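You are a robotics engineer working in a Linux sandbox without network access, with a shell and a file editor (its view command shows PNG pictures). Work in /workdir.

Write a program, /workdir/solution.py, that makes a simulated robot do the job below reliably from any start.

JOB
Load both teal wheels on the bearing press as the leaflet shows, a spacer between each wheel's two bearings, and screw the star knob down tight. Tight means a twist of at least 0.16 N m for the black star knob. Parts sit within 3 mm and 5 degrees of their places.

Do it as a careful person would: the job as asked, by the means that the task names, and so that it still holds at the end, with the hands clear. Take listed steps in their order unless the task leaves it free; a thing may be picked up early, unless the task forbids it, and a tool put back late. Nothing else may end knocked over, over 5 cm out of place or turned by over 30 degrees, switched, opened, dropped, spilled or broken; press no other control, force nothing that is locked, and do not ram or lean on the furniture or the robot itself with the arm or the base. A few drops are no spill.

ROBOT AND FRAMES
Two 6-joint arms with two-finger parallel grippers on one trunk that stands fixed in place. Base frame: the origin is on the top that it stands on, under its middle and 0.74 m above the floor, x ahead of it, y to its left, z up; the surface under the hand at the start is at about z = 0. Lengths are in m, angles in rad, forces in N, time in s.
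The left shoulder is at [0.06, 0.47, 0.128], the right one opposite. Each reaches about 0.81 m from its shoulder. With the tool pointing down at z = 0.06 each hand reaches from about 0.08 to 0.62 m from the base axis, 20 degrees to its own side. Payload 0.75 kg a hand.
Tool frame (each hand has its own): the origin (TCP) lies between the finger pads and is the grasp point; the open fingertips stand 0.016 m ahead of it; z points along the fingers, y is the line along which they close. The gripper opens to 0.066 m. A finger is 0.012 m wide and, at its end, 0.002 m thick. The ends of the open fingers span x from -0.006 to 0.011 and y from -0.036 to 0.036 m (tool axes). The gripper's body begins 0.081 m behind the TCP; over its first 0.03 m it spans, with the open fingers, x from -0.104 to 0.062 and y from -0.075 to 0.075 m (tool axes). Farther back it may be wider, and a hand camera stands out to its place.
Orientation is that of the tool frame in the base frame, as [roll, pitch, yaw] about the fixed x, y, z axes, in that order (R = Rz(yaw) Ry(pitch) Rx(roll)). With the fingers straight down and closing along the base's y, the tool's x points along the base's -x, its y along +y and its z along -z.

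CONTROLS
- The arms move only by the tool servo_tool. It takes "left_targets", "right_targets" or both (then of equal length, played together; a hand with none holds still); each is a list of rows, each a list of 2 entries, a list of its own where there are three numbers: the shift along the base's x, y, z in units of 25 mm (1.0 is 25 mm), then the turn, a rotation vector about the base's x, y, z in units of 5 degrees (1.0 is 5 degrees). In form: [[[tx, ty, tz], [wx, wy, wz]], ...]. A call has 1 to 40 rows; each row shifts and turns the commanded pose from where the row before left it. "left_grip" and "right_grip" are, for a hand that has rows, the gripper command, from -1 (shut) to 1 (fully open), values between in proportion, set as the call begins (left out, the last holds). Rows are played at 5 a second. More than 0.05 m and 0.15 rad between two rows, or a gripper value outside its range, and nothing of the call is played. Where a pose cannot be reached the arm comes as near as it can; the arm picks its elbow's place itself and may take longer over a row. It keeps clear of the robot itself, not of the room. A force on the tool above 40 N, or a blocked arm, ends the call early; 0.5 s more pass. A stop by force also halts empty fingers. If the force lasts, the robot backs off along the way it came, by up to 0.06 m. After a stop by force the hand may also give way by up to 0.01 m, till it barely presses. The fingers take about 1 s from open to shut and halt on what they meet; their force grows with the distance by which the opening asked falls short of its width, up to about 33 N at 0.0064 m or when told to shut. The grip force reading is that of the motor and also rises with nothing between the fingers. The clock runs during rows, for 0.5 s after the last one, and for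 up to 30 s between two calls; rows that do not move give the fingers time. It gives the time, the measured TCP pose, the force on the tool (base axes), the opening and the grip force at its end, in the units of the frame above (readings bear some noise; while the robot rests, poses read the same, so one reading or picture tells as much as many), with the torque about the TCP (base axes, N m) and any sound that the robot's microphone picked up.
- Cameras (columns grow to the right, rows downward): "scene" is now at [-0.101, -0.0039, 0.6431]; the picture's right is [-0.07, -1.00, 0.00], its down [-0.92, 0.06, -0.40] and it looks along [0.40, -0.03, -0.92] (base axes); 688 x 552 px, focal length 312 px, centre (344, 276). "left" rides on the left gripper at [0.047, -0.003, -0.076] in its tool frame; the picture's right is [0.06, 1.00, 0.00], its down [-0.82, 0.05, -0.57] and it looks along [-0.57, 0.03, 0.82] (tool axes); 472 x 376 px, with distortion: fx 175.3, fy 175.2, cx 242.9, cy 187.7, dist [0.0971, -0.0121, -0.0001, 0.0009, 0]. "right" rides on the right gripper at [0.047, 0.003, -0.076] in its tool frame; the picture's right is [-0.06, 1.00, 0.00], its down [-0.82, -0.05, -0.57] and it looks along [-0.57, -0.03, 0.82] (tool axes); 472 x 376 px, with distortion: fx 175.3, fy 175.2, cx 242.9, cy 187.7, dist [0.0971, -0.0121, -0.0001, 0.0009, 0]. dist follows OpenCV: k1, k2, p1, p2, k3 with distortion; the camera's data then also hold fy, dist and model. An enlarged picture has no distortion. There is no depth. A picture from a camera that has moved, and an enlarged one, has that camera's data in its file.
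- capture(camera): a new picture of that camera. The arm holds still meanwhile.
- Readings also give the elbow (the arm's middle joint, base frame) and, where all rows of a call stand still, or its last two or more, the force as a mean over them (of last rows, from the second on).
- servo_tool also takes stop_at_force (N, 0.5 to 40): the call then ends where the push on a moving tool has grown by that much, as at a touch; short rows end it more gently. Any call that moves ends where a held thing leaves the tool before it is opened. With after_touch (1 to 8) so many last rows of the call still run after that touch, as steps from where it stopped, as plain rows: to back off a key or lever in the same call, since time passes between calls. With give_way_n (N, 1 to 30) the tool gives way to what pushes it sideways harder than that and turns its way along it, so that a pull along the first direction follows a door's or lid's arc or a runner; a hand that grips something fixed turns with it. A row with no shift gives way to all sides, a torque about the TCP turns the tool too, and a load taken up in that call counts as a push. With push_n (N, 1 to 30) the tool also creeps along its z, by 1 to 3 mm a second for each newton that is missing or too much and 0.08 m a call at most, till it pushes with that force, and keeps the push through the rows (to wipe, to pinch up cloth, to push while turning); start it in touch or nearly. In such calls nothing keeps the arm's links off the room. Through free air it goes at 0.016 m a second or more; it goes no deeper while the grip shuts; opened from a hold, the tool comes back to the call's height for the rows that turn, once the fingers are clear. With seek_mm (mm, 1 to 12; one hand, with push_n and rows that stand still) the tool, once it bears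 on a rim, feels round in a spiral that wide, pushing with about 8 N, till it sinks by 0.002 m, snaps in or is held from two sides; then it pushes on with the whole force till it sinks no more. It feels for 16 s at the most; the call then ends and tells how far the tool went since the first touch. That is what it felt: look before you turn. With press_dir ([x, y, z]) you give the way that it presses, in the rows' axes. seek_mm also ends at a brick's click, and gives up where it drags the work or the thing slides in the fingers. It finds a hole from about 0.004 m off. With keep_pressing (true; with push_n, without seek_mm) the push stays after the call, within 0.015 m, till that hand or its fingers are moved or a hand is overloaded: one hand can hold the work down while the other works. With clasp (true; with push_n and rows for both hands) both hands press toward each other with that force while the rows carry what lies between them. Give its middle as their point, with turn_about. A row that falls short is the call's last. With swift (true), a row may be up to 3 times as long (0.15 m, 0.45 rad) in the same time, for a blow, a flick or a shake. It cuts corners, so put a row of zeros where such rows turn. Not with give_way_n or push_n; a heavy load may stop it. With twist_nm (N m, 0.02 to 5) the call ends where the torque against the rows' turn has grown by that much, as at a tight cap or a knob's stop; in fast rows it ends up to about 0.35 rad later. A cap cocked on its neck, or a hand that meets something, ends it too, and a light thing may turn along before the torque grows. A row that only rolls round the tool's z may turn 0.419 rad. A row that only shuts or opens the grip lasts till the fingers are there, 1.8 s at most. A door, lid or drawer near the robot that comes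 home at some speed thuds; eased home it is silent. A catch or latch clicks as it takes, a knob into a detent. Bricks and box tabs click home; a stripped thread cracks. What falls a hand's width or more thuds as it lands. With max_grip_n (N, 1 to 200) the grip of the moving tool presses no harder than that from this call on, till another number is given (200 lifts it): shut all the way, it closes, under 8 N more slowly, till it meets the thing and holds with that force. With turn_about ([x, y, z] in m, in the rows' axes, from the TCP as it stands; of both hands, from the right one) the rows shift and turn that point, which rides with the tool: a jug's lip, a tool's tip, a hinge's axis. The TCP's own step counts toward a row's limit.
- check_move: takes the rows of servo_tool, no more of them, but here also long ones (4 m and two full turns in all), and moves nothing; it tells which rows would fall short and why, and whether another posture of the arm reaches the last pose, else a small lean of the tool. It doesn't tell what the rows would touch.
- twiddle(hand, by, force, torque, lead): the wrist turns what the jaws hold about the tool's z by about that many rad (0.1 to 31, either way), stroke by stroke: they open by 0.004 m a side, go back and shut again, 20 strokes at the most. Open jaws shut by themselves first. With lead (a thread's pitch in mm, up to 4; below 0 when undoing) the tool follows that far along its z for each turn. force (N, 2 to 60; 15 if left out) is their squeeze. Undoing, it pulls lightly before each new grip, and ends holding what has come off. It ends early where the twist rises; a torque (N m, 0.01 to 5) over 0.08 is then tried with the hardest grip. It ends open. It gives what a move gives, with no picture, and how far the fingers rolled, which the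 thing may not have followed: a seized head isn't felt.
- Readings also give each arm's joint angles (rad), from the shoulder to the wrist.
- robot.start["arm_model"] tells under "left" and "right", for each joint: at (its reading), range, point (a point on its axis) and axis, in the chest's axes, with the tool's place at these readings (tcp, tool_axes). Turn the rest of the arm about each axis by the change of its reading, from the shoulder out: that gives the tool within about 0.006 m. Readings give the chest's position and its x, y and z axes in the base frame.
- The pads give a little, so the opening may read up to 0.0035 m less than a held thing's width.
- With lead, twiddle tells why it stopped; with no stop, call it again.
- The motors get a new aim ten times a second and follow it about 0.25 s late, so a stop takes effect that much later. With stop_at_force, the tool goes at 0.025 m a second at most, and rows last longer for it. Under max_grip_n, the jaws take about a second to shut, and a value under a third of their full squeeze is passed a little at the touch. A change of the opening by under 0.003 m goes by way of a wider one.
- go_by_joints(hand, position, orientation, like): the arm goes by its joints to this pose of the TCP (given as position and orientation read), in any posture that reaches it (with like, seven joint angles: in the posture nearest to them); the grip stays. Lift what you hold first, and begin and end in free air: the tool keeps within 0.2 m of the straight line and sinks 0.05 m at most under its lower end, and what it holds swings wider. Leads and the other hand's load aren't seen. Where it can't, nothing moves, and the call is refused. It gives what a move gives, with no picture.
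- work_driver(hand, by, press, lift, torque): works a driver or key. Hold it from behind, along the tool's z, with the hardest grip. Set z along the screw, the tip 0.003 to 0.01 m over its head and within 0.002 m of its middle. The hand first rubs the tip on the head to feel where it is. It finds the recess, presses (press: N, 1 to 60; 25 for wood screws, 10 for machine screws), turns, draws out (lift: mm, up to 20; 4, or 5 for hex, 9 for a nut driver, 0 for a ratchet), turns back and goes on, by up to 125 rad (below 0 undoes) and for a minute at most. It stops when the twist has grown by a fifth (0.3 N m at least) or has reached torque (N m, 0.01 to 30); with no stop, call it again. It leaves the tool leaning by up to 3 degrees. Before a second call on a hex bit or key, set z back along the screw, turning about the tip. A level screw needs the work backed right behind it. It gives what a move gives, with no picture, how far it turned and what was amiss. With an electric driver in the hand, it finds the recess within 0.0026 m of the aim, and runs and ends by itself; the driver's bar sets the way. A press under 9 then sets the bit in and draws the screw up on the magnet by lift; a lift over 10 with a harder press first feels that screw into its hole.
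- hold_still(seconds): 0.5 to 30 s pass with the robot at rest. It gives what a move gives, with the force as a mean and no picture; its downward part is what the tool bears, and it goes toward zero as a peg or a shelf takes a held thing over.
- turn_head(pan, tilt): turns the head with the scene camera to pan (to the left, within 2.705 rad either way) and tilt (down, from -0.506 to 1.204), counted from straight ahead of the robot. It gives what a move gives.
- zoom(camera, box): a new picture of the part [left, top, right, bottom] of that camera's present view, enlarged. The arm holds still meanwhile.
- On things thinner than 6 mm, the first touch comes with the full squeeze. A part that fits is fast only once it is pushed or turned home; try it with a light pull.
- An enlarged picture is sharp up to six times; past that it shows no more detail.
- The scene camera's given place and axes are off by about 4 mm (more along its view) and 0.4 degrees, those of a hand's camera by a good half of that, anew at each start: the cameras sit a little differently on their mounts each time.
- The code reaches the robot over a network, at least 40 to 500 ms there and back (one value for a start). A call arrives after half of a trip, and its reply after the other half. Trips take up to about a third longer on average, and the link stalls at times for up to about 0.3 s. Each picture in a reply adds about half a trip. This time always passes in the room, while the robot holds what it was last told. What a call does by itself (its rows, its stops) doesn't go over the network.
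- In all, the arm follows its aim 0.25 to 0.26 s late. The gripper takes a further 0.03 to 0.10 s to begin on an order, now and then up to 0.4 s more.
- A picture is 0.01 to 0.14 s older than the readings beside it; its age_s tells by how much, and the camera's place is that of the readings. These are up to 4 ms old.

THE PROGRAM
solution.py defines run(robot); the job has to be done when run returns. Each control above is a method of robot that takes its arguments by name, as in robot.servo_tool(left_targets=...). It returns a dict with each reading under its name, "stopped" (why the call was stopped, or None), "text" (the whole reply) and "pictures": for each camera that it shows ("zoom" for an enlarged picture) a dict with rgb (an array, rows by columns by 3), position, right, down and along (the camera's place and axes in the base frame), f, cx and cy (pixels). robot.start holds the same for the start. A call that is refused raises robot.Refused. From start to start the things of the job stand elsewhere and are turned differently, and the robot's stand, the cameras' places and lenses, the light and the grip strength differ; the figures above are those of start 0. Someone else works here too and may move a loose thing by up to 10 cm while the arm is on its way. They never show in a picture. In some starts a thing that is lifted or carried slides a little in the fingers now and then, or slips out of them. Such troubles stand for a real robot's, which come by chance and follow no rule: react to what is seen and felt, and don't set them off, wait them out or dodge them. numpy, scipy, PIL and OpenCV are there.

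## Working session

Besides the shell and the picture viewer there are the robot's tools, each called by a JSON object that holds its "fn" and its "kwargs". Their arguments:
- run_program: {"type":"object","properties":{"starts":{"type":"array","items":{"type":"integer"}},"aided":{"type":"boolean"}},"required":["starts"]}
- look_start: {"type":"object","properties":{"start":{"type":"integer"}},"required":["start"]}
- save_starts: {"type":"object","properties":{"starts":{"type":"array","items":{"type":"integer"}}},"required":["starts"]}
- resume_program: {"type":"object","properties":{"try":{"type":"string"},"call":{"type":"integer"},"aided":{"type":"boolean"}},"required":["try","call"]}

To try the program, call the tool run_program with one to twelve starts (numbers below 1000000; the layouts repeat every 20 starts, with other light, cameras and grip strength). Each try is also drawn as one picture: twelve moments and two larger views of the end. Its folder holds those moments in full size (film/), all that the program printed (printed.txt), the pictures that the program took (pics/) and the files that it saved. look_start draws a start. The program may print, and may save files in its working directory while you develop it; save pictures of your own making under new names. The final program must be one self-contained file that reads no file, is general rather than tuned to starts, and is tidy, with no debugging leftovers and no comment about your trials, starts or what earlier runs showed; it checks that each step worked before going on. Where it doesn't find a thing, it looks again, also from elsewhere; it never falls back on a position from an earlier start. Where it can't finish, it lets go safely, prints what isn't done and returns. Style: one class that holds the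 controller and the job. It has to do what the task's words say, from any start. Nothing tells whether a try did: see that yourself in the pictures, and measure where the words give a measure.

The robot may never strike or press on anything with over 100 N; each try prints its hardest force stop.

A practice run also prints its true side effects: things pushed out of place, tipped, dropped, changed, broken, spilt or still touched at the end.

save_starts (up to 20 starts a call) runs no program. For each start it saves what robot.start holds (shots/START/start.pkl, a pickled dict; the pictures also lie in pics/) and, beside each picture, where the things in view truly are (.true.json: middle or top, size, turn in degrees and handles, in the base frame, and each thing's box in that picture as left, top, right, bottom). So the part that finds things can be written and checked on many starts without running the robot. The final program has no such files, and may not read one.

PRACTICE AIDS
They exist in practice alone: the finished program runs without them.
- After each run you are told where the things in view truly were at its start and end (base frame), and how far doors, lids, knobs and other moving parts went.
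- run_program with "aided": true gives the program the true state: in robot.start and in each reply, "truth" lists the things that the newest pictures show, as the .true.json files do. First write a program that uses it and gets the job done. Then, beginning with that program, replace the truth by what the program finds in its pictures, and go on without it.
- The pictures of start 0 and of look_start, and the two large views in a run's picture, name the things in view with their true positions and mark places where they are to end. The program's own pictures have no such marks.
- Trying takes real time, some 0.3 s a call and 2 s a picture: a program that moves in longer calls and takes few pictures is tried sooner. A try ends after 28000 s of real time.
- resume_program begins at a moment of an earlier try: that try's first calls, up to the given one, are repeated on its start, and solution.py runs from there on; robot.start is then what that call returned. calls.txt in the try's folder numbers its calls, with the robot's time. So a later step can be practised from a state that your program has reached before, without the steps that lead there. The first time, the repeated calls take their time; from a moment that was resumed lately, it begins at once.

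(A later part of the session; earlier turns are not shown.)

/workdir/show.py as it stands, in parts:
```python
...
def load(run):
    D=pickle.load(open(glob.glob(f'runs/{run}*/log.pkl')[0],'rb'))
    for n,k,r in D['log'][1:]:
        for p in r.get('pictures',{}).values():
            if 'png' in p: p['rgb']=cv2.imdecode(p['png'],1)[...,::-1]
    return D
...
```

```bash
cd /workdir && ls && cat build.sh && cat src/a_head.py && cat src/b_motion.py
```

```text
__pycache__
build.sh
dev
m.png
m1.png
mont.py
pics
plot.py
runs
shots
show.py
solution.py
src
start0
t1.py
t2.py
t3.py
t4.py
t5.py
t6.py
t7.py
t_pnp.py
t_truth.py
#!/bin/bash
cd /workdir
if [ -n "$1" ]; then cat src/[a-y]_*.py dev/devtail.py dev/$1.py > solution.py; else cat src/*.py > solution.py; fi
python3 -m py_compile solution.py
"""Loads two wheels, with their bearings, spacers and drifts, on the bearing press and tightens the knob.

The hands lean so that their cameras look straight down through the hole of the part they hold.
Each part is centred on the rod's tip by sight, led down the rod and checked where it comes to lie.
"""
import cv2
import numpy as np
from scipy import ndimage
from scipy.spatial.transform import Rotation

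MM = 1e-3
DEG = np.pi / 180
UP = np.array([0.0, 0.0, 1.0])
HANDS = ("left", "right")
JOINTS = [0, 1, 3, 4, 5, 6]  # the arm's joints that move

# Colour weights: an edge is where the weighted colour drops on the way out of a shape.
LIGHT = np.array([0.5, 0.5, 0.5])
BLUE = np.array([-1.0, 0.0, 1.0])
RED = np.array([1.0, -1.0, 0.0])
ANY = np.zeros(3)  # a change of colour either way

# Radius and height of the parts, m.
RADIUS = {"bearing": 11 * MM, "spacer": 6.25 * MM, "wheel": 54 * MM, "drift": 14.4 * MM, "knob": 20 * MM}
HEIGHT = {"bearing": 7 * MM, "spacer": 10 * MM, "wheel": 24 * MM, "drift": 14 * MM, "knob": 16 * MM}
BORE = {"bearing": 4.05 * MM, "spacer": 4.1 * MM, "wheel": 8 * MM, "drift": 4.4 * MM}
ROD = 86.5 * MM  # from the press's collar to the rod's tip

# How a thing's top looks from above: colour (None: lightness), a radius that has it, radii that lack it, grain; mm.
PATTERN = {
    "bearing": (BLUE, 7.5, (10.2, 4.8), 0.6),
    "spacer": (None, 5.1, (7.6, 2.8), 0.5),
    "wheel": (-RED, 47, (37, 64), 2.0),
    "drift": (RED, 9, (24,), 1.5),
    "knob": (None, 11, (27,), 1.5),
    "collar": (-BLUE, 8, (13.5, 20), 1.0),
    "peg": (-BLUE, 4, (14,), 1.0),
}

FINGERTIP = np.array([2.7, 0.0, 15.3]) * MM  # middle between the fingers' ends, tool axes
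LEAN = 27 * DEG  # at this lean the hand's camera stands straight above the fingertips
TAKE_UP = np.array([6.5, 32, 15, 5, 5, 5]) * 1e-3  # a little more than each joint's play by friction, rad


def unit(v):
    return v / np.linalg.norm(v, axis=-1, keepdims=True)


def flat(v):
    return v * [1, 1, 0]


def turn(vector):
    return cv2.Rodrigues(np.asarray(vector, float))[0]


def turn_of(rot):
    return Rotation.from_matrix(rot).as_rotvec()


def turn_onto(a, b):
    """The least rotation that takes the unit vector a to b."""
    axis = np.cross(a, b)
    return turn(axis * np.arctan2(np.linalg.norm(axis), a @ b) / max(np.linalg.norm(axis), 1e-12))


def angle(a, b):
    return np.arccos(np.clip(a @ b, -1, 1))


def heading(azimuth):
    return np.array([np.cos(azimuth), np.sin(azimuth), 0.0])


def tool_axes(azimuth, lean):
    """Fingers down, the camera's side towards the azimuth, the wrist leaning away from it."""
    x = np.cos(lean) * heading(azimuth) + np.sin(lean) * UP
    z = np.sin(lean) * heading(azimuth) - np.cos(lean) * UP
    return np.stack([x, np.cross(z, x), z], axis=1)


def project(view, points):
    seen = (points - view["eye"]) @ view["axes"]
    xy = seen[..., :2] / np.maximum(seen[..., 2:], 1e-3)
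    r2 = np.minimum((xy ** 2).sum(-1, keepdims=True), 4)
    return view["centre"] + view["f"] * xy * (1 + r2 * (view["dist"][0] + r2 * view["dist"][1]))


def sample(image, pixels):
    u, v = np.moveaxis(pixels.astype(np.float32), -1, 0)
    return cv2.remap(image, u, v, cv2.INTER_LINEAR, borderMode=cv2.BORDER_REPLICATE)


def in_picture(view, pixels):
    return ((pixels > 2) & (pixels < np.array(view["image"].shape[1::-1]) - 3)).all(-1)


def arc(radius, z, colour, count=48, start=0.0, sweep=2 * np.pi):
    """Edge points (place, direction, colour) round a part's axis; lengths in mm."""
    a = start + (np.arange(count) + 0.5) * sweep / count
    out = np.stack([np.cos(a), np.sin(a), 0 * a], axis=1)
    return np.hstack([(radius * out + z * UP) * MM, np.cross(UP, out), np.tile(colour, (count, 1))])


def line(a, b, colour, count):
    """Edge points from a to b (mm), the shape lying to the left."""
    a, b = np.asarray(a, float), np.asarray(b, float)
    places = a + np.linspace(0.12, 0.88, count)[:, None] * (b - a)
    return np.hstack([places * MM, np.tile(unit(b - a), (count, 1)), np.tile(colour, (count, 1))])


class WheelPress:
    """Controller and job. A pose is (position, axes); a part's pose is that of the middle of its top."""

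    def __init__(self, robot):
        self.robot = robot
        self.state = robot.start
        self.scene = robot.start["pictures"]["scene"]
        self.level = {hand: np.eye(3) for hand in HANDS}  # turns the tool's axes as read into the true ones
        self.shift = {hand: np.zeros(3) for hand in HANDS}  # from the TCP as read to the true one
        self.aim = {}  # the joint angles at which the present command lets each arm come to rest
        self.arm, self.mount = {}, {}
        for hand in HANDS:
            model = robot.start["arm_model"][hand]
            chest = np.array(robot.start["chest position"])
            self.arm[hand] = {
                "at": np.array(model["at"])[JOINTS],
                "range": np.array(model["range"])[JOINTS],
                "point": np.array(model["point"])[JOINTS] + chest,
                "axis": unit(np.array(model["axis"])[JOINTS]),
                "tcp": np.array(model["tcp"]) + chest,
                "axes": turn(turn_of(np.array(model["tool_axes"]).T)),
            }
            place, axes = self.reading(hand)
            eye, eye_axes = self.camera_pose(robot.start["pictures"][hand])
            self.mount[hand] = {"told": axes.T @ (eye - place), "eye": axes.T @ (eye - place), "axes": axes.T @ eye_axes}
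            self.aim[hand] = self.joints(hand)

    # ---------------------------------------------------------------- kinematics

    def call(self, name, **arguments):
        reply = getattr(self.robot, name)(**arguments)
        if "left_position" in reply:
            self.state = reply
        return reply

    def reading(self, hand):
        return (np.array(self.state[hand + "_position"]),
                Rotation.from_euler("xyz", self.state[hand + "_orientation"]).as_matrix())

    def pose(self, hand):
        place, axes = self.reading(hand)
        return place + self.shift[hand], self.level[hand] @ axes

    def gap(self, hand):
        return self.state[hand + "_finger_gap"]

    def shoulder(self, hand):
        return self.arm[hand]["point"][1]

    def forward(self, hand, joints):
        """The tool's pose as it would be read at these joint angles, and the arm's Jacobian."""
        arm = self.arm[hand]
        rot, move, axes, points = np.eye(3), np.zeros(3), [], []
        for axis, point, change in zip(arm["axis"], arm["point"], joints - arm["at"]):
            axes.append(rot @ axis)
            points.append(rot @ point + move)
            step = turn(axis * change)
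            move, rot = move + rot @ (point - step @ point), rot @ step
        place = rot @ arm["tcp"] + move
        return place, rot @ arm["axes"], np.hstack([np.cross(axes, place - np.array(points)), axes]).T

    def inverse(self, hand, place, axes, joints):
        """Joint angles near the given ones for a pose as read, and how far they miss it."""
        joints = np.array(joints, float)
        for _ in range(30):
            here, here_axes, jacobian = self.forward(hand, joints)
            miss = np.r_[place - here, turn_of(axes @ here_axes.T)]
            if np.abs(miss).max() < 1e-6:
                break
            step = np.linalg.solve(jacobian.T @ jacobian + 1e-6 * np.eye(6), jacobian.T @ miss)
            joints += step * min(1, 0.5 / np.abs(step).max())
        return joints, np.abs(miss).max()

    def joints(self, hand):
        return self.inverse(hand, *self.reading(hand), np.array(self.state[hand + "_joint angles"])[JOINTS])[0]

    def posture(self, hand, place, axes, near=None):
        """Joint angles for a true pose, with the wrist unflipped; None where the arm can't take it."""
        place, axes = place - self.shift[hand], self.level[hand].T @ axes
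        arm = self.arm[hand]
        if near is None:
            out = flat(place - 0.2 * axes[:, 2] - self.shoulder(hand))
            swing = np.arctan2(out[1], out[0])
            roll = np.angle(np.exp(1j * (np.arctan2(-axes[1, 0], -axes[0, 0]) - swing)))
            near = np.array([swing, 0.3, 1.2, 0, 1.6, -roll])
            near[[0, 5]] *= arm["axis"][0, 2]
        joints, miss = self.inverse(hand, place, axes, near)
        inside = (joints > arm["range"][:, 0] + 0.06) & (joints < arm["range"][:, 1] - 0.06)
        return joints if miss < 1e-4 and inside.all() else None

    # ---------------------------------------------------------------- motion

    def aimed_pose(self, hand):
        place, axes, _ = self.forward(hand, self.aim[hand])
        return place + self.shift[hand], self.level[hand] @ axes

    def play(self, hand, path, heights=(), gap=None, **options):
        """Leads the arm through a list of joint angles; heights replace those of the path's first poses.
        Returns whether it ran to the end."""
        place, axes, _ = self.forward(hand, self.aim[hand])
        rows = []
        for index, joints in enumerate(path):
            new_place, new_axes, _ = self.forward(hand, joints)
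            if index < len(heights):
                new_place[2] = heights[index]
            rows.append([((new_place - place) / 0.025).tolist(), (turn_of(new_axes @ axes.T) / (5 * DEG)).tolist()])
            place, axes = new_place, new_axes
        if gap is not None:
            options[hand + "_grip"] = float(np.clip(gap / 0.033 - 1, -1, 1))
        for first in range(0, len(rows), 40):
            if self.call("servo_tool", **{hand + "_targets": rows[first:first + 40]}, **options)["stopped"]:
                self.aim[hand] = self.joints(hand)
                return False
        self.aim[hand] = path[-1]
        return True

    def sweep(self, hand, start, end):
        """An eased path between two postures, and heights that change evenly along it."""
        poses = [self.forward(hand, joints) for joints in np.linspace(start, end, 9)]
        rows = 8 * max(max(np.linalg.norm(b[0] - a[0]) / 0.035, np.linalg.norm(turn_of(b[1] @ a[1].T)) / 0.12)
                       for a, b in zip(poses, poses[1:]))
        pace = np.r_[0.5, np.ones(int(rows + 0.5)), 0.5]
        share = np.cumsum(pace) / pace.sum()
        return [start + s * (end - start) for s in share], poses[0][0][2] + share * (poses[-1][0][2] - poses[0][0][2])

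    def reach_for(self, hand, place, axes):
        here, here_axes = self.aimed_pose(hand)
        nearby = np.linalg.norm(place - here) < 0.12 and np.linalg.norm(turn_of(axes @ here_axes.T)) < 0.3
        joints = self.posture(hand, place, axes, self.aim[hand] if nearby else None)
        if joints is None:
            raise RuntimeError("a pose is out of the arm's reach")
        return joints

    def move(self, hand, place, axes=None, within=None, gap=None):
        """Goes to a pose through free air, and again till the TCP reads within a distance of it sideways.
        Every joint ends the move turning as in a descent, so that friction always acts alike."""
        axes = self.aimed_pose(hand)[1] if axes is None else axes
        joints = self.reach_for(hand, place, axes)
        descent = np.linalg.solve(self.forward(hand, joints)[2], [0, 0, -1, 0, 0, 0])
        back = TAKE_UP * np.where(descent > -0.2, 1, -1)
        for _ in range(4):
            far = np.abs(joints - self.aim[hand]).max() > 0.15
            path, heights = self.sweep(hand, self.aim[hand], joints - back)
            if within:
                path += [joints - share * back for share in (1, 0.5, 0.15, 0, 0)]
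            if not self.play(hand, path, heights, gap):
                raise RuntimeError("the arm was stopped on its way")
            if not within:
                return
            miss = self.pose(hand)[0] - place
            self.aim[hand] = joints + (self.joints(hand) - joints) * (1 if far or np.linalg.norm(miss) > 3 * MM else 0.6)
            if np.linalg.norm(flat(miss)) < within and abs(miss[2]) < within + 1.5 * MM:
                return

    def glide(self, hand, way, speed, touch=None, gap=None):
        """A straight move; with touch, it ends where the force grows by that much. Returns whether it ran through."""
        place, axes = self.aimed_pose(hand)
        count = int(np.linalg.norm(way) / (0.2 * speed)) + 1
        path = [self.aim[hand]]
        for index in range(1, count + 1):
            path.append(self.posture(hand, place + way * index / count, axes, path[-1]))
            if path[-1] is None:
                raise RuntimeError("a pose is out of the arm's reach")
        return self.play(hand, path[1:] + path[-1:], gap=gap, **({"stop_at_force": touch} if touch else {}))

    def grip(self, hand, gap):
        self.play(hand, [self.aim[hand]] * 5, gap=gap)
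```

```bash
cd /workdir && cat src/c_vision.py && cat dev/devtail.py && cat dev/x4.py && cat show.py
```

```text
    # ---------------------------------------------------------------- seeing

    @staticmethod
    def camera_pose(picture):
        axes = np.stack([picture["right"], picture["down"], picture["along"]], axis=1)
        return np.array(picture["position"], float), turn(turn_of(axes))

    def view_of(self, camera, picture, tool=None):
        """A picture with its camera's true pose; that of a hand also tells the tool's pose."""
        eye, axes = self.camera_pose(picture)
        if camera in HANDS:
            mount = self.mount[camera]
            if tool is None:
                read = axes @ mount["axes"].T
                tool = eye - read @ mount["told"] + self.shift[camera], self.level[camera] @ read
            eye, axes = tool[0] + tool[1] @ mount["eye"], tool[1] @ mount["axes"]
        return {"picture": picture, "image": picture["rgb"].astype(np.float32) / 255, "eye": eye, "axes": axes,
                "tool": tool, "f": picture["f"], "centre": np.array([picture["cx"], picture["cy"]]) - 0.5,
                "dist": picture.get("dist", (0, 0))}

    def look(self, camera, point, radius):
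        """An enlarged picture of all within a radius of a point."""
        if camera in HANDS:
            whole = self.view_of(camera, self.robot.start["pictures"][camera], self.pose(camera))
        else:
            whole = self.view_of(camera, self.scene)
        size = np.array(whole["image"].shape[1::-1])
        across = whole["axes"].T[:2] * radius
        corners = project(whole, point + np.vstack([across, -across]))
        half = size / 2 * np.clip((np.ptp(corners, axis=0) / size).max(), 1 / 6, 0.9)
        middle = np.clip(corners.mean(0), half, size - half)
        reply = self.call("zoom", camera=camera, box=np.r_[middle - half, middle + half].tolist())
        return self.view_of(camera, reply["pictures"]["zoom"])

    @staticmethod
    def outline(kind, eye):
        """The edges that a thing shows to an eye at this place in its own frame."""
        if kind == "bearing":
            return np.vstack([arc(9.0, 0, BLUE), arc(6.0, 0, -BLUE, 36)])
        if kind == "spacer":
            return np.vstack([arc(6.15, -0.15, LIGHT), arc(4.45, -0.25, -LIGHT, 32)])
        if kind == "wheel":
            return np.vstack([arc(40.0, -0.4, RED, 64), arc(16.0, 0, LIGHT, 32)])
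        if kind == "collar":
            return arc(10.5, -0.2, -BLUE)
        if kind == "drift":
            top, hole, depth = arc(14.4, -0.2, RED, 60), arc(5.1, 0, ANY, 24), 13.6 * MM
        else:
            a = np.arange(37) * np.pi / 18
            star = (17 + 3 * np.cos(6 * a))[:, None] * np.stack([np.cos(a), np.sin(a), 0 * a], axis=1)
            top = np.vstack([line(p, q, -LIGHT, 2) for p, q in zip(star, star[1:])])
            hole, depth = arc(4.2, 0, -LIGHT, 24), 12 * MM
        # Where a side shows, the outline runs along its foot, and its top edge lies within the shape.
        side = ((eye - top[:, :3]) * np.cross(top[:, 3:6], UP)).sum(1) > 0
        foot, brow = top[side], top[side]
        foot[:, 2] -= depth
        brow[:, 6:] = ANY
        seen = foot[:, :3] + (eye - foot[:, :3]) * depth / (eye[2] + depth)
        rim = top[:, :2].astype(np.float32) * 1000
        clear = np.array([cv2.pointPolygonTest(rim, tuple(p[:2] * 1000), True) for p in seen])
        return np.vstack([top[~side], foot[clear < 0], brow[clear < -1], hole])

    @staticmethod
    def find_edges(view, points, tangents, colours, reach):
        """For each model point: pixels to the best edge across it, its strength, and pixels per metre."""
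        pixels = project(view, points)
        slopes = np.stack([(project(view, points + 1e-5 * e) - pixels) / 1e-5 for e in np.eye(3)], axis=-1)
        along = unit(np.einsum("nij,nj->ni", slopes, tangents))
        out = along[:, ::-1] * [-1, 1]
        steps = np.arange(-reach - 1, reach + 1.01, 0.5)
        track = pixels[:, None] + steps[None, :, None] * out[:, None]
        profile = sum(sample(view["image"], track + side * along[:, None]) for side in (-1.5, 0, 1.5)) / 3
        change = -2 * ndimage.gaussian_filter1d(profile, 1.6, axis=1, order=1, mode="nearest")
        drop = np.where(colours.any(1)[:, None], np.einsum("nsc,nc->ns", change, colours), np.linalg.norm(change, axis=2))
        peaks = (drop[:, 2:-2] >= drop[:, 1:-3]) & (drop[:, 2:-2] > drop[:, 3:-1])
        merit = peaks * drop[:, 2:-2] * (1 - 0.3 * (steps[2:-2] / reach) ** 2)
        best, row = merit.argmax(1) + 2, np.arange(len(points))
        a, b, c = drop[row, best - 1], drop[row, best], drop[row, best + 1]
        offset = steps[best] + np.clip(0.25 * (a - c) / np.minimum(a - 2 * b + c, -1e-9), -0.25, 0.25)
        return offset, b * (merit.max(1) > 0) * in_picture(view, pixels), np.einsum("ni,nij->nj", out, slopes)

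    def fit(self, view, shape, place, axes, reach=12, loose=(5, 5, 5), tilt=10, twist=0.1, faint=0.03):
        """Draws a shape's edges onto those in a picture. Loose (mm), tilt and twist (degrees) say how
        far it may be from the given pose. Returns the pose and the share of its edges that were found."""
        spread = np.r_[np.array(loose) * MM, tilt * DEG, tilt * DEG, twist * DEG]
        moved, start = np.zeros(6), axes
        for reach in [max(2, round(reach * share)) for share in (1, 0.7, 0.45, 0.3, 0.15, 0)]:
            edges = self.outline(shape, axes.T @ (view["eye"] - place)) if isinstance(shape, str) else shape
            levers = edges[:, :3] @ axes.T
            offset, strength, slope = self.find_edges(view, place + levers, edges[:, 3:6] @ axes.T, edges[:, 6:], reach)
            effect = np.hstack([slope, np.cross(levers, slope) @ start]) * spread
            step = np.zeros(6)
            for width in reach * np.array([1.6, 1.0, 0.7, 0.5]):
                weight = np.clip(strength / faint, 0, 1) ** 2 * np.clip(1 - ((offset - effect @ step) / width) ** 2, 0, 1) ** 2
                noise = reach / 2
                step = np.linalg.solve(effect.T @ (effect * weight[:, None]) + noise ** 2 * np.eye(6),
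                                       effect.T @ (weight * offset) - noise ** 2 * moved)
            moved += step
            place = place + (step * spread)[:3]
            axes = turn(start @ (step * spread)[3:]) @ axes
        return place, axes, np.mean((strength > 0.5 * faint) & (np.abs(offset - effect @ step) < 1))

    def search(self, view, kind, around, span):
        """Places at the height of a point, and within a span of it, that look like a thing's top; best first."""
        colour, on, off, blur = PATTERN[kind]
        cell = blur * MM
        pad = int(max(off) * MM / cell) + 2
        ticks = [np.arange(-int(s / cell) - pad, int(s / cell) + pad + 1) * cell for s in np.broadcast_to(span, 2)]
        grid = around + np.stack(np.meshgrid(*ticks, [0.0], indexing="ij"), axis=-1)[:, :, 0]
        pixels = project(view, grid)
        scale = view["f"] * cell / np.linalg.norm(view["eye"] - around)
        top = sample(cv2.GaussianBlur(view["image"], (0, 0), max(0.5 * scale, 0.3)), pixels)
        top = np.log(top.mean(-1) + 0.08) if colour is None else top @ colour / (top.mean(-1) + 0.15)
        top = top.astype(np.float32)
        top[~in_picture(view, pixels)] = np.nan

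        def ring(radius, direction):
            i, j = pad + np.round(radius * MM / cell * heading(direction)[:2]).astype(int)
            return top[i:i + top.shape[0] - 2 * pad, j:j + top.shape[1] - 2 * pad]

        sign = -1 if kind == "knob" else 1
        contrasts = [np.min([sign * (ring(on, a) - ring(radius, a)) for radius in off], axis=0)
                     for a in np.arange(16) * np.pi / 8]
        score = np.sort(np.nan_to_num(contrasts), axis=0)[3:10].mean(0)
        peaks = np.argwhere((score == ndimage.maximum_filter(score, 2 * int(on * MM / cell) + 1)) & (score > 0.05))
        peaks = sorted(peaks, key=lambda ij: -score[tuple(ij)])
        return [(grid[i + pad, j + pad], score[i, j]) for i, j in peaks]

    def calibrate_camera(self, hand):
        """Finds where the hand's camera truly sits, from the open fingertips in its picture."""
        place, axes = self.pose(hand)
        view = self.look(hand, place + axes @ FINGERTIP, 0.04)
        y = self.gap(hand) / 2 / MM - 0.2
        corners = np.array([[11.1, y + 7.6, 0.3], [7.55, y + 2.2, 15.3], [7.55, y, 15.3], [-2.15, y, 15.3], [-6.9, y + 1.3, 0.3]])
        pairs = [(0, 1), (2, 3), (3, 4)]
        edges = np.vstack([line(corners[a], corners[b], -LIGHT, 14) for a, b in pairs]
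                          + [line(corners[b] * [1, -1, 1], corners[a] * [1, -1, 1], -LIGHT, 14) for a, b in pairs])
        place, axes = view["tool"]
        found, _, share = self.fit(view, edges, place, axes, reach=30, loose=(4, 4, 4), tilt=0.05, faint=0.015)
        if share > 0.6:
            self.mount[hand]["eye"] = self.mount[hand]["eye"] - axes.T @ (found - place)
        return share > 0.6

    def find_tip(self, view, guess, span, hole=None):
        """The rod's tip within a span of a guess and at its height, and how clearly it shows.
        With hole (kind, pose of a held part), only what shows through that part's bore counts."""
        cell, pad = 0.1 * MM, 50
        half = int(span / cell) + pad
        ticks = np.arange(-half, half + 1) * cell
        grid = guess + np.stack(np.meshgrid(ticks, ticks, [0.0], indexing="ij"), axis=-1)[:, :, 0]
        top = np.log(sample(view["image"], project(view, grid)) + 0.15).transpose(2, 0, 1).copy()
        clear = np.ones(grid.shape[:2], np.float32)
        sight = view["eye"] - guess
        if hole:
            kind, (place, axes) = hole
            for middle in (place, place - HEIGHT[kind] * axes[:, 2]):
                crossing = grid + (view["eye"] - grid) * (middle - guess)[2] / sight[2]
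                clear *= np.linalg.norm(crossing - middle, axis=-1) < BORE[kind] - 0.35 * MM
        gx, gy = (ndimage.gaussian_filter(top, (0, 1, 1), order=order) for order in ((0, 1, 0), (0, 0, 1)))
        score = 0
        for a in np.arange(40) * np.pi / 20:
            x, y = heading(a)[:2].astype(np.float32)
            across, along = x * gx + y * gy, x * gy - y * gx
            skew = 1.5 * np.abs(along).max(0)
            # The cone below the flat end is darker, in some colour, than both that end and what lies behind.
            for radius, depth, step in ((3.1 * MM, 0, -across), (3.9 * MM, 2 * MM, across)):
                edge = np.maximum(step.max(0), -0.5 * step.min(0))
                edge = np.tanh(np.maximum(edge - skew, 0) / 0.036) * clear
                spot = radius * heading(a) * (1 - depth / sight[2]) + sight * depth / sight[2]
                i, j = np.clip(pad + np.round(spot[:2] / cell).astype(int), 0, 2 * pad)
                score = score + edge[i:i + len(ticks) - 2 * pad, j:j + len(ticks) - 2 * pad] / 80
        i, j = np.unravel_index(score.argmax(), score.shape)
        self.dbg = top, clear, score
        return grid[i + pad, j + pad], score[i, j]

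    @staticmethod
    def spoke_azimuth(view, place):
        a = np.arange(120) * np.pi / 60
        ring = np.stack([np.cos(a), np.sin(a), 0 * a], axis=1) * np.array([23, 26, 29])[:, None, None] * MM
        gold = (sample(view["image"], project(view, place - 5.5 * MM * UP + ring)) @ [1, 0.5, -1]).mean(0)
        return np.angle(gold @ np.exp(4j * a)) / 4


import pickle, traceback
np.set_printoptions(precision=2, suppress=True, linewidth=200)
class Dev(WheelPress):
    def __init__(s,robot):
        s.log=[('start',{},robot.start)]; s.fits=[]; s.tag=None; s.truth={}
        WheelPress.__init__(s,robot)
    def call(s,name,**k):
        r=WheelPress.call(s,name,**k); r['tag']=s.tag; r['aim']=dict(s.aim)
        if 'pictures' in r:
            for p in r['pictures'].values(): p['n']=len(s.log)
        s.log.append((name,k,r))
        if r.get('stopped'): print('  [%d] STOP'%(len(s.log)-1),name,r['stopped'])
        return r
    def fit(s,view,shape,place,axes,**k):
        o=WheelPress.fit(s,view,shape,place,axes,**k)
        s.fits.append(dict(n=view['picture'].get('n',0),view={a:b for a,b in view.items() if a not in('image','picture')},shape=shape,guess=(place,axes),k=k,out=o,tag=s.tag))
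        return o
    def say(s,*a): print('[%d %.0fs]'%(len(s.log)-1,s.state['time']),*a)
    def true(s,word): return [np.array(t['centre'][:2]+[t['foot_top_z'][1]]) for t in s.robot.start['truth'] if word in t['name']]
    def save(s):
        for n,k,r in s.log[1:]:
            for p in r.get('pictures',{}).values():
                if 'rgb' in p: p['png']=cv2.imencode('.png',p.pop('rgb')[...,::-1])[1]
        pickle.dump(dict(log=s.log,fits=s.fits),open('log.pkl','wb'))
def run(robot):
    g=Dev(robot)
    try: experiment(g)
    except Exception: traceback.print_exc(); print(traceback.format_exc())
    g.save()
    print(' \n'*1200)
def experiment(g):
    for h,s in(('left',1),('right',-1)): g.move(h,np.array([.33,.44*s,.24]),tool_axes(0.6*s,LEAN))
    g.tag='wide'; g.call('capture',camera='scene')
    g.tag='tiles'
    for x in(.15,.38):
        for y in(-.33,0,.33): g.look('scene',np.array([x,y,.02]),.16)
    for w in('drift','knob'):
        g.tag=w
        for p in g.true(w): g.look('scene',p,.04)
    tip=g.true('bearing press')[0]; g.tag='press'; g.look('scene',tip-UP*.045,.05)
    for h,s in(('left',1),('right',-1)):
        out=tip-g.shoulder(h); az=np.arctan2(out[1],out[0])+0.5*s; R=tool_axes(az,LEAN)
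        g.move(h,tip+UP*.05-heading(az)*.05,R,within=.004); g.tag='cal'; g.say(g.calibrate_camera(h),g.fits[-1]['out'][2],(g.mount[h]['eye']-g.mount[h]['told'])*1000)
        g.tag='rod'; v=g.look(h,tip-UP*.03,.035); g.fit(v,'collar',tip-UP*ROD,np.eye(3))
        g.move(h,tip+UP*.05+heading(az)*.05,R,within=.004)
        v=g.look(h,tip-UP*.03,.035); g.fit(v,'collar',tip-UP*ROD,np.eye(3))
        g.move(h,np.array([.33,.44*s,.24]),tool_axes(0.6*s,LEAN))
"""show.py run cols width sel...   sel: tag or call number or a-b"""
import sys
src=''.join(open(f).read() for f in sorted(__import__('glob').glob('src/[a-y]_*.py'))); exec(src)
import pickle,glob
def load(run):
    D=pickle.load(open(glob.glob(f'runs/{run}*/log.pkl')[0],'rb'))
    for n,k,r in D['log'][1:]:
        for p in r.get('pictures',{}).values():
            if 'png' in p: p['rgb']=cv2.imdecode(p['png'],1)[...,::-1]
    return D
def pic(D,n): return list(D['log'][n][2]['pictures'].values())[0]
def view(D,f): return dict(f['view'],picture=pic(D,f['n']),image=pic(D,f['n'])['rgb'].astype(np.float32)/255)
def dots(im,v,shape,p,A,col,sc):
    E=WheelPress.outline(shape,A.T@(v['eye']-p)) if isinstance(shape,str) else shape
    for q in project(v,p+E[:,:3]@A.T): cv2.circle(im,tuple(np.round(((q+.5)*sc-.5)*16).astype(int)),14,col,-1,cv2.LINE_AA,4)
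def tile(D,n,w,over=True,fits=None):
    im=np.ascontiguousarray(pic(D,n)['rgb'][...,::-1]); sc=w/im.shape[1]; im=cv2.resize(im,(w,int(w*.8)),interpolation=cv2.INTER_CUBIC if sc>1 else cv2.INTER_AREA); txt=''
    for f in (D['fits'] if fits is None else fits):
        if f['n']==n and over:
            dots(im,f['view'],f['shape'],f['out'][0],f['out'][1],(0,255,0) if f['out'][2]>.5 else (255,0,255),sc); txt+=' %.2f'%f['out'][2]
    cv2.putText(im,f"{n} {D['log'][n][2].get('tag')}{txt[-25:]}",(3,13),0,.45,(0,255,255),1,cv2.LINE_AA); return im
def sheet(ims,cols,out='m.png'):
    ims=ims+[np.zeros_like(ims[0])]*(-len(ims)%cols); cv2.imwrite(out,np.vstack([np.hstack(ims[i:i+cols]) for i in range(0,len(ims),cols)]))
def select(D,sel):
    N=[i for i,(n,k,r) in enumerate(D['log']) if i and r.get('pictures')]; out=[]
    for s in sel:
        if s[0].isdigit(): a=s.split('-'); out+=[i for i in N if int(a[0])<=i<=int(a[-1])]
        else: out+=[i for i in N if s in str(D['log'][i][2].get('tag'))]
    return out
if __name__=='__main__':
    D=load(sys.argv[1]); sel=sys.argv[4:]; over='raw' not in sel
    sheet([tile(D,n,int(sys.argv[3]),over) for n in select(D,[s for s in sel if s!='raw'])],int(sys.argv[2]))
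```

```bash
cd /workdir && cat dev/x2.py && python3 show.py 015_start103 3 480 wide tiles drift knob && ls runs/015_start103 && python3 -c "
exec(open('show.py').read().split('if __name__')[0])
D=load('015_start103')
for t in D['log'][0][2]['truth']: print(t)
"
```

```text
DEPTH={'bearing':6*MM,'spacer':7*MM,'wheel':9*MM,'drift':9*MM}
def park(g,h):
    s=1 if h=='left' else -1
    g.move(h,np.r_[g.goal[h][0][:2],max(.2,g.goal[h][0][2])],within=.03)
    g.move(h,np.array([.33,.44*s,.24]),tool_axes(0.6*s,LEAN),within=.03)
def held(g,h,kind,H):
    P,Rr=g.pose(h); v=g.look(h,P+Rr@H,{'wheel':.044,'drift':.018}.get(kind,.015)); P,Rr=v['tool']
    p,A,sh=g.fit(v,kind,P+Rr@H,np.eye(3),reach=25,tilt=3)
    return Rr.T@(p-P),p,A,sh,v
def pick(g,h,kind,b,first=False):
    s=1 if h=='left' else -1
    out=b-g.shoulder(h); az=np.arctan2(out[1],out[0])+0.5*s
    R=tool_axes(az,LEAN); up=R.T@UP; G=FINGERTIP+up*DEPTH[kind]
    g.move(h,b-R@G+[0,0,.15]-heading(az)*.055,R,within=.04,gap=.066)
    g.move(h,b-R@G+[0,0,.06]-heading(az)*.055,R,within=.004)
    g.tag='cal'
    if first: g.say(h,'cal',g.calibrate_camera(h))
    g.tag='far'
    v=g.look(h,b,.03+RADIUS[kind]); c=g.search(v,kind,b,.025)
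    p,A,sh=g.fit(v,kind,c[0][0],np.eye(3),loose=(10,10,10)); g.say('far',kind,c[0][1],(p-b)*1000,A[:2,2]/DEG,sh)
    if kind=='wheel':
        sp=g.spoke_azimuth(v,p); az+=np.angle(np.exp(4j*(sp+np.pi/4-az)))/4; R=tool_axes(az,LEAN); g.say('spokes',sp/DEG,az/DEG)
    g.level[h]=turn_onto(A[:,2],UP)@g.level[h]
    p=v['tool'][0]+turn_onto(A[:,2],UP)@(p-v['tool'][0])
    g.shift[h]+=b-p; g.goal[h]=g.pose(h); p=b
    g.move(h,p-R@G+[0,0,.022],R,gap=.039 if kind=='wheel' else 2*RADIUS[kind]+.012)
    g.tag='near'
    v=g.look(h,p,RADIUS[kind]*.8+.009); p,A,sh=g.fit(v,kind,p,np.eye(3),reach=30,tilt=1); g.say('near',(p-b)*1000,sh)
    g.move(h,p-R@G,R,within=.001)
    g.grip(h,0); g.tag='held'
    g.glide(h,UP*.045,.03); H,p,A,sh,v=held(g,h,kind,G); g.say('held',(H-G)*1000,A[:2,2]/DEG,sh,g.gap(h))
    g.move(h,np.r_[g.goal[h][0][:2],.2],within=.03)
    return H
def trials(g,h,kind,H,tip,T,seat):
    s=1 if h=='left' else -1
    out=tip-g.shoulder(h); az=np.arctan2(out[1],out[0])+0.5*s; R=tool_axes(az,LEAN); ht=HEIGHT[kind]
    g.move(h,tip-R@H+[0,0,ht+.022]-heading(az)*(.025 if kind=='wheel' else RADIUS[kind]+.016),R,within=.002)
    g.tag='side'
    v=g.look(h,tip,.02); t,sc=g.find_tip(v,tip,.011); g.say('side',(t-tip)*1000,sc)
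    g.tag='over'
    def over(t):
        H2,p,A,sh,v=held(g,h,kind,H)
        if kind=='wheel': v=g.look(h,p,.015)
        t2,sc=g.find_tip(v,t,.003,(kind,(p,np.eye(3)))); g.say('  over: tip-part',(t2-p)*1000,'%.2f'%sc,'tip',(t2-tip)*1000,'H',(H2-H)*1000,A[:2,2]/DEG,'%.2f'%sh); return t2,p,H2
    base=t-R@H+[0,0,ht+.009]; g.move(h,base,R,within=.0008)
    for i in range(2):
        t,p,H=over(t); base=base+flat(t-p); g.approach(h,base,R)
    ex,ey=heading(az),heading(az+np.pi/2)
    for dx,dy,tx,ty in T:
        g.say('TRIAL',dx,dy,tx,ty); g.tag='t%s %s %s %s'%(dx,dy,tx,ty)
        Q=turn((ex*tx+ey*ty)*DEG); piv=base+R@H-UP*ht
        g.move(h,piv+Q@(base-piv)+(ex*dx+ey*dy)*MM,Q@R,within=.0005)
        t2,p,H2=over(t); f0=np.array(g.state[h+'_wrist_force']); p0=g.pose(h)[0]
        sh=g.glide(h,-UP*.021,.008); g.say('  short %.1f'%(sh*1000),'moved',(g.pose(h)[0]-p0)*1000,'force',f0,np.array(g.state[h+'_wrist_force']))
        H3,p,A,_,v=held(g,h,kind,H); g.say('  H',(H3-H2)*1000,A[:2,2]/DEG)
        if (dx,dy,tx,ty)!=T[-1]: g.glide(h,UP*.036,.02)
    left=(p[2]-ht-seat)-.008
    while left>.002:
        d=min(left,.025); left-=d
        sh=g.glide(h,-UP*d,.015); g.say('  down short %.1f'%(sh*1000),(g.pose(h)[0]-g.goal[h][0])*1000,np.array(g.state[h+'_wrist_force']))
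    g.tag='low'; held(g,h,kind,H)
    g.grip(h,.039 if kind=='wheel' else 2*RADIUS[kind]+.012); held(g,h,kind,H)
    g.glide(h,UP*(.19-g.goal[h][0][2]),.06)
    g.tag='after'; g.move(h,g.goal[h][0]-heading(az)*.06,within=.02); g.look(h,tip-UP*.07,.06)
def experiment(g):
    for h in HANDS: park(g,h)
    tip=g.true('bearing press')[0]
    b=sorted(g.true('sealed'),key=lambda p:-p[1])
    H=pick(g,'left','bearing',b[1],True)
    trials(g,'left','bearing',H,tip,[(0,0,0,0),(1,0,0,0),(0,1.5,0,0),(-2,0,0,0),(0,0,3,0),(0,0,0,3),(0,0,-6,0),(0,0,0,0.01)],.041); park(g,'left')
    H=pick(g,'right','spacer',sorted(g.true('spacer'),key=lambda p:p[1])[0],True)
    trials(g,'right','spacer',H,tip,[(0,0,0,0),(1,0,0,0),(0,1.5,0,0),(0,0,3,0),(0,0,0,4),(0,0,0,0.01)],.048); park(g,'right')
    H=pick(g,'left','wheel',sorted(g.true('stunt wheel'),key=lambda p:-p[1])[0])
    trials(g,'left','wheel',H,tip,[(0,0,0,0)],.041-.008); park(g,'left')
    g.look('scene',tip-UP*.06,.07)
calls.txt
film
film.png
log.pkl
pics
printed.txt
solution.py
{'name': 'bearing press', 'centre': [0.251, -0.02, 0.071], 'size': [0.15, 0.11, 0.117], 'yaw': -90.0, 'tilt': 0, 'foot_top_z': [0.012, 0.129]}
{'name': 'blue sealed bearing', 'centre': [0.206, 0.11, 0.026], 'size': [0.022, 0.022, 0.007], 'yaw': -90.0, 'tilt': 0, 'foot_top_z': [0.022, 0.029]}
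{'name': 'bearing spacer', 'centre': [0.206, 0.23, 0.027], 'size': [0.012, 0.013, 0.01], 'yaw': -90.0, 'tilt': 0, 'foot_top_z': [0.022, 0.032]}
{'name': 'teal stunt wheel', 'centre': [0.331, 0.19, 0.042], 'size': [0.108, 0.108, 0.024], 'yaw': -90.0, 'tilt': 0, 'foot_top_z': [0.03, 0.054]}
{'name': 'blue sealed bearing', 'centre': [0.206, 0.17, 0.026], 'size': [0.022, 0.022, 0.007], 'yaw': -90.0, 'tilt': 0, 'foot_top_z': [0.022, 0.029]}
{'name': 'red press drift', 'centre': [0.135, 0.233, 0.007], 'size': [0.029, 0.029, 0.014], 'yaw': -53.0, 'tilt': 0, 'foot_top_z': [0.0, 0.014]}
{'name': 'blue sealed bearing', 'centre': [0.206, -0.15, 0.026], 'size': [0.022, 0.022, 0.007], 'yaw': -90.0, 'tilt': 0, 'foot_top_z': [0.022, 0.029]}
{'name': 'bearing spacer', 'centre': [0.206, -0.27, 0.027], 'size': [0.012, 0.013, 0.01], 'yaw': -90.0, 'tilt': 0, 'foot_top_z': [0.022, 0.032]}
{'name': 'teal stunt wheel', 'centre': [0.331, -0.23, 0.042], 'size': [0.108, 0.108, 0.024], 'yaw': -90.0, 'tilt': 0, 'foot_top_z': [0.03, 0.054]}
{'name': 'blue sealed bearing', 'centre': [0.206, -0.21, 0.026], 'size': [0.022, 0.022, 0.007], 'yaw': -90.0, 'tilt': 0, 'foot_top_z': [0.022, 0.029]}
{'name': 'red press drift', 'centre': [0.139, -0.305, 0.013], 'size': [0.029, 0.029, 0.014], 'yaw': 144.0, 'tilt': 29, 'foot_top_z': [-0.003, 0.029]}
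{'name': 'black star knob', 'centre': [0.281, -0.34, 0.026], 'size': [0.037, 0.035, 0.016], 'yaw': -90.0, 'tilt': 0, 'foot_top_z': [0.018, 0.034]}
{'name': 'wheel press kit board', 'centre': [0.311, -0.02, 0.018], 'size': [0.88, 0.32, 0.035], 'yaw': -90.0, 'tilt': 0, 'foot_top_z': [0.0, 0.035]}
{'name': 'wheel press leaflet', 'centre': [0.576, -0.02, 0.133], 'size': [0.42, 0.193, 0.265], 'yaw': -90.0, 'tilt': 0, 'foot_top_z': [0.0, 0.265]}
```

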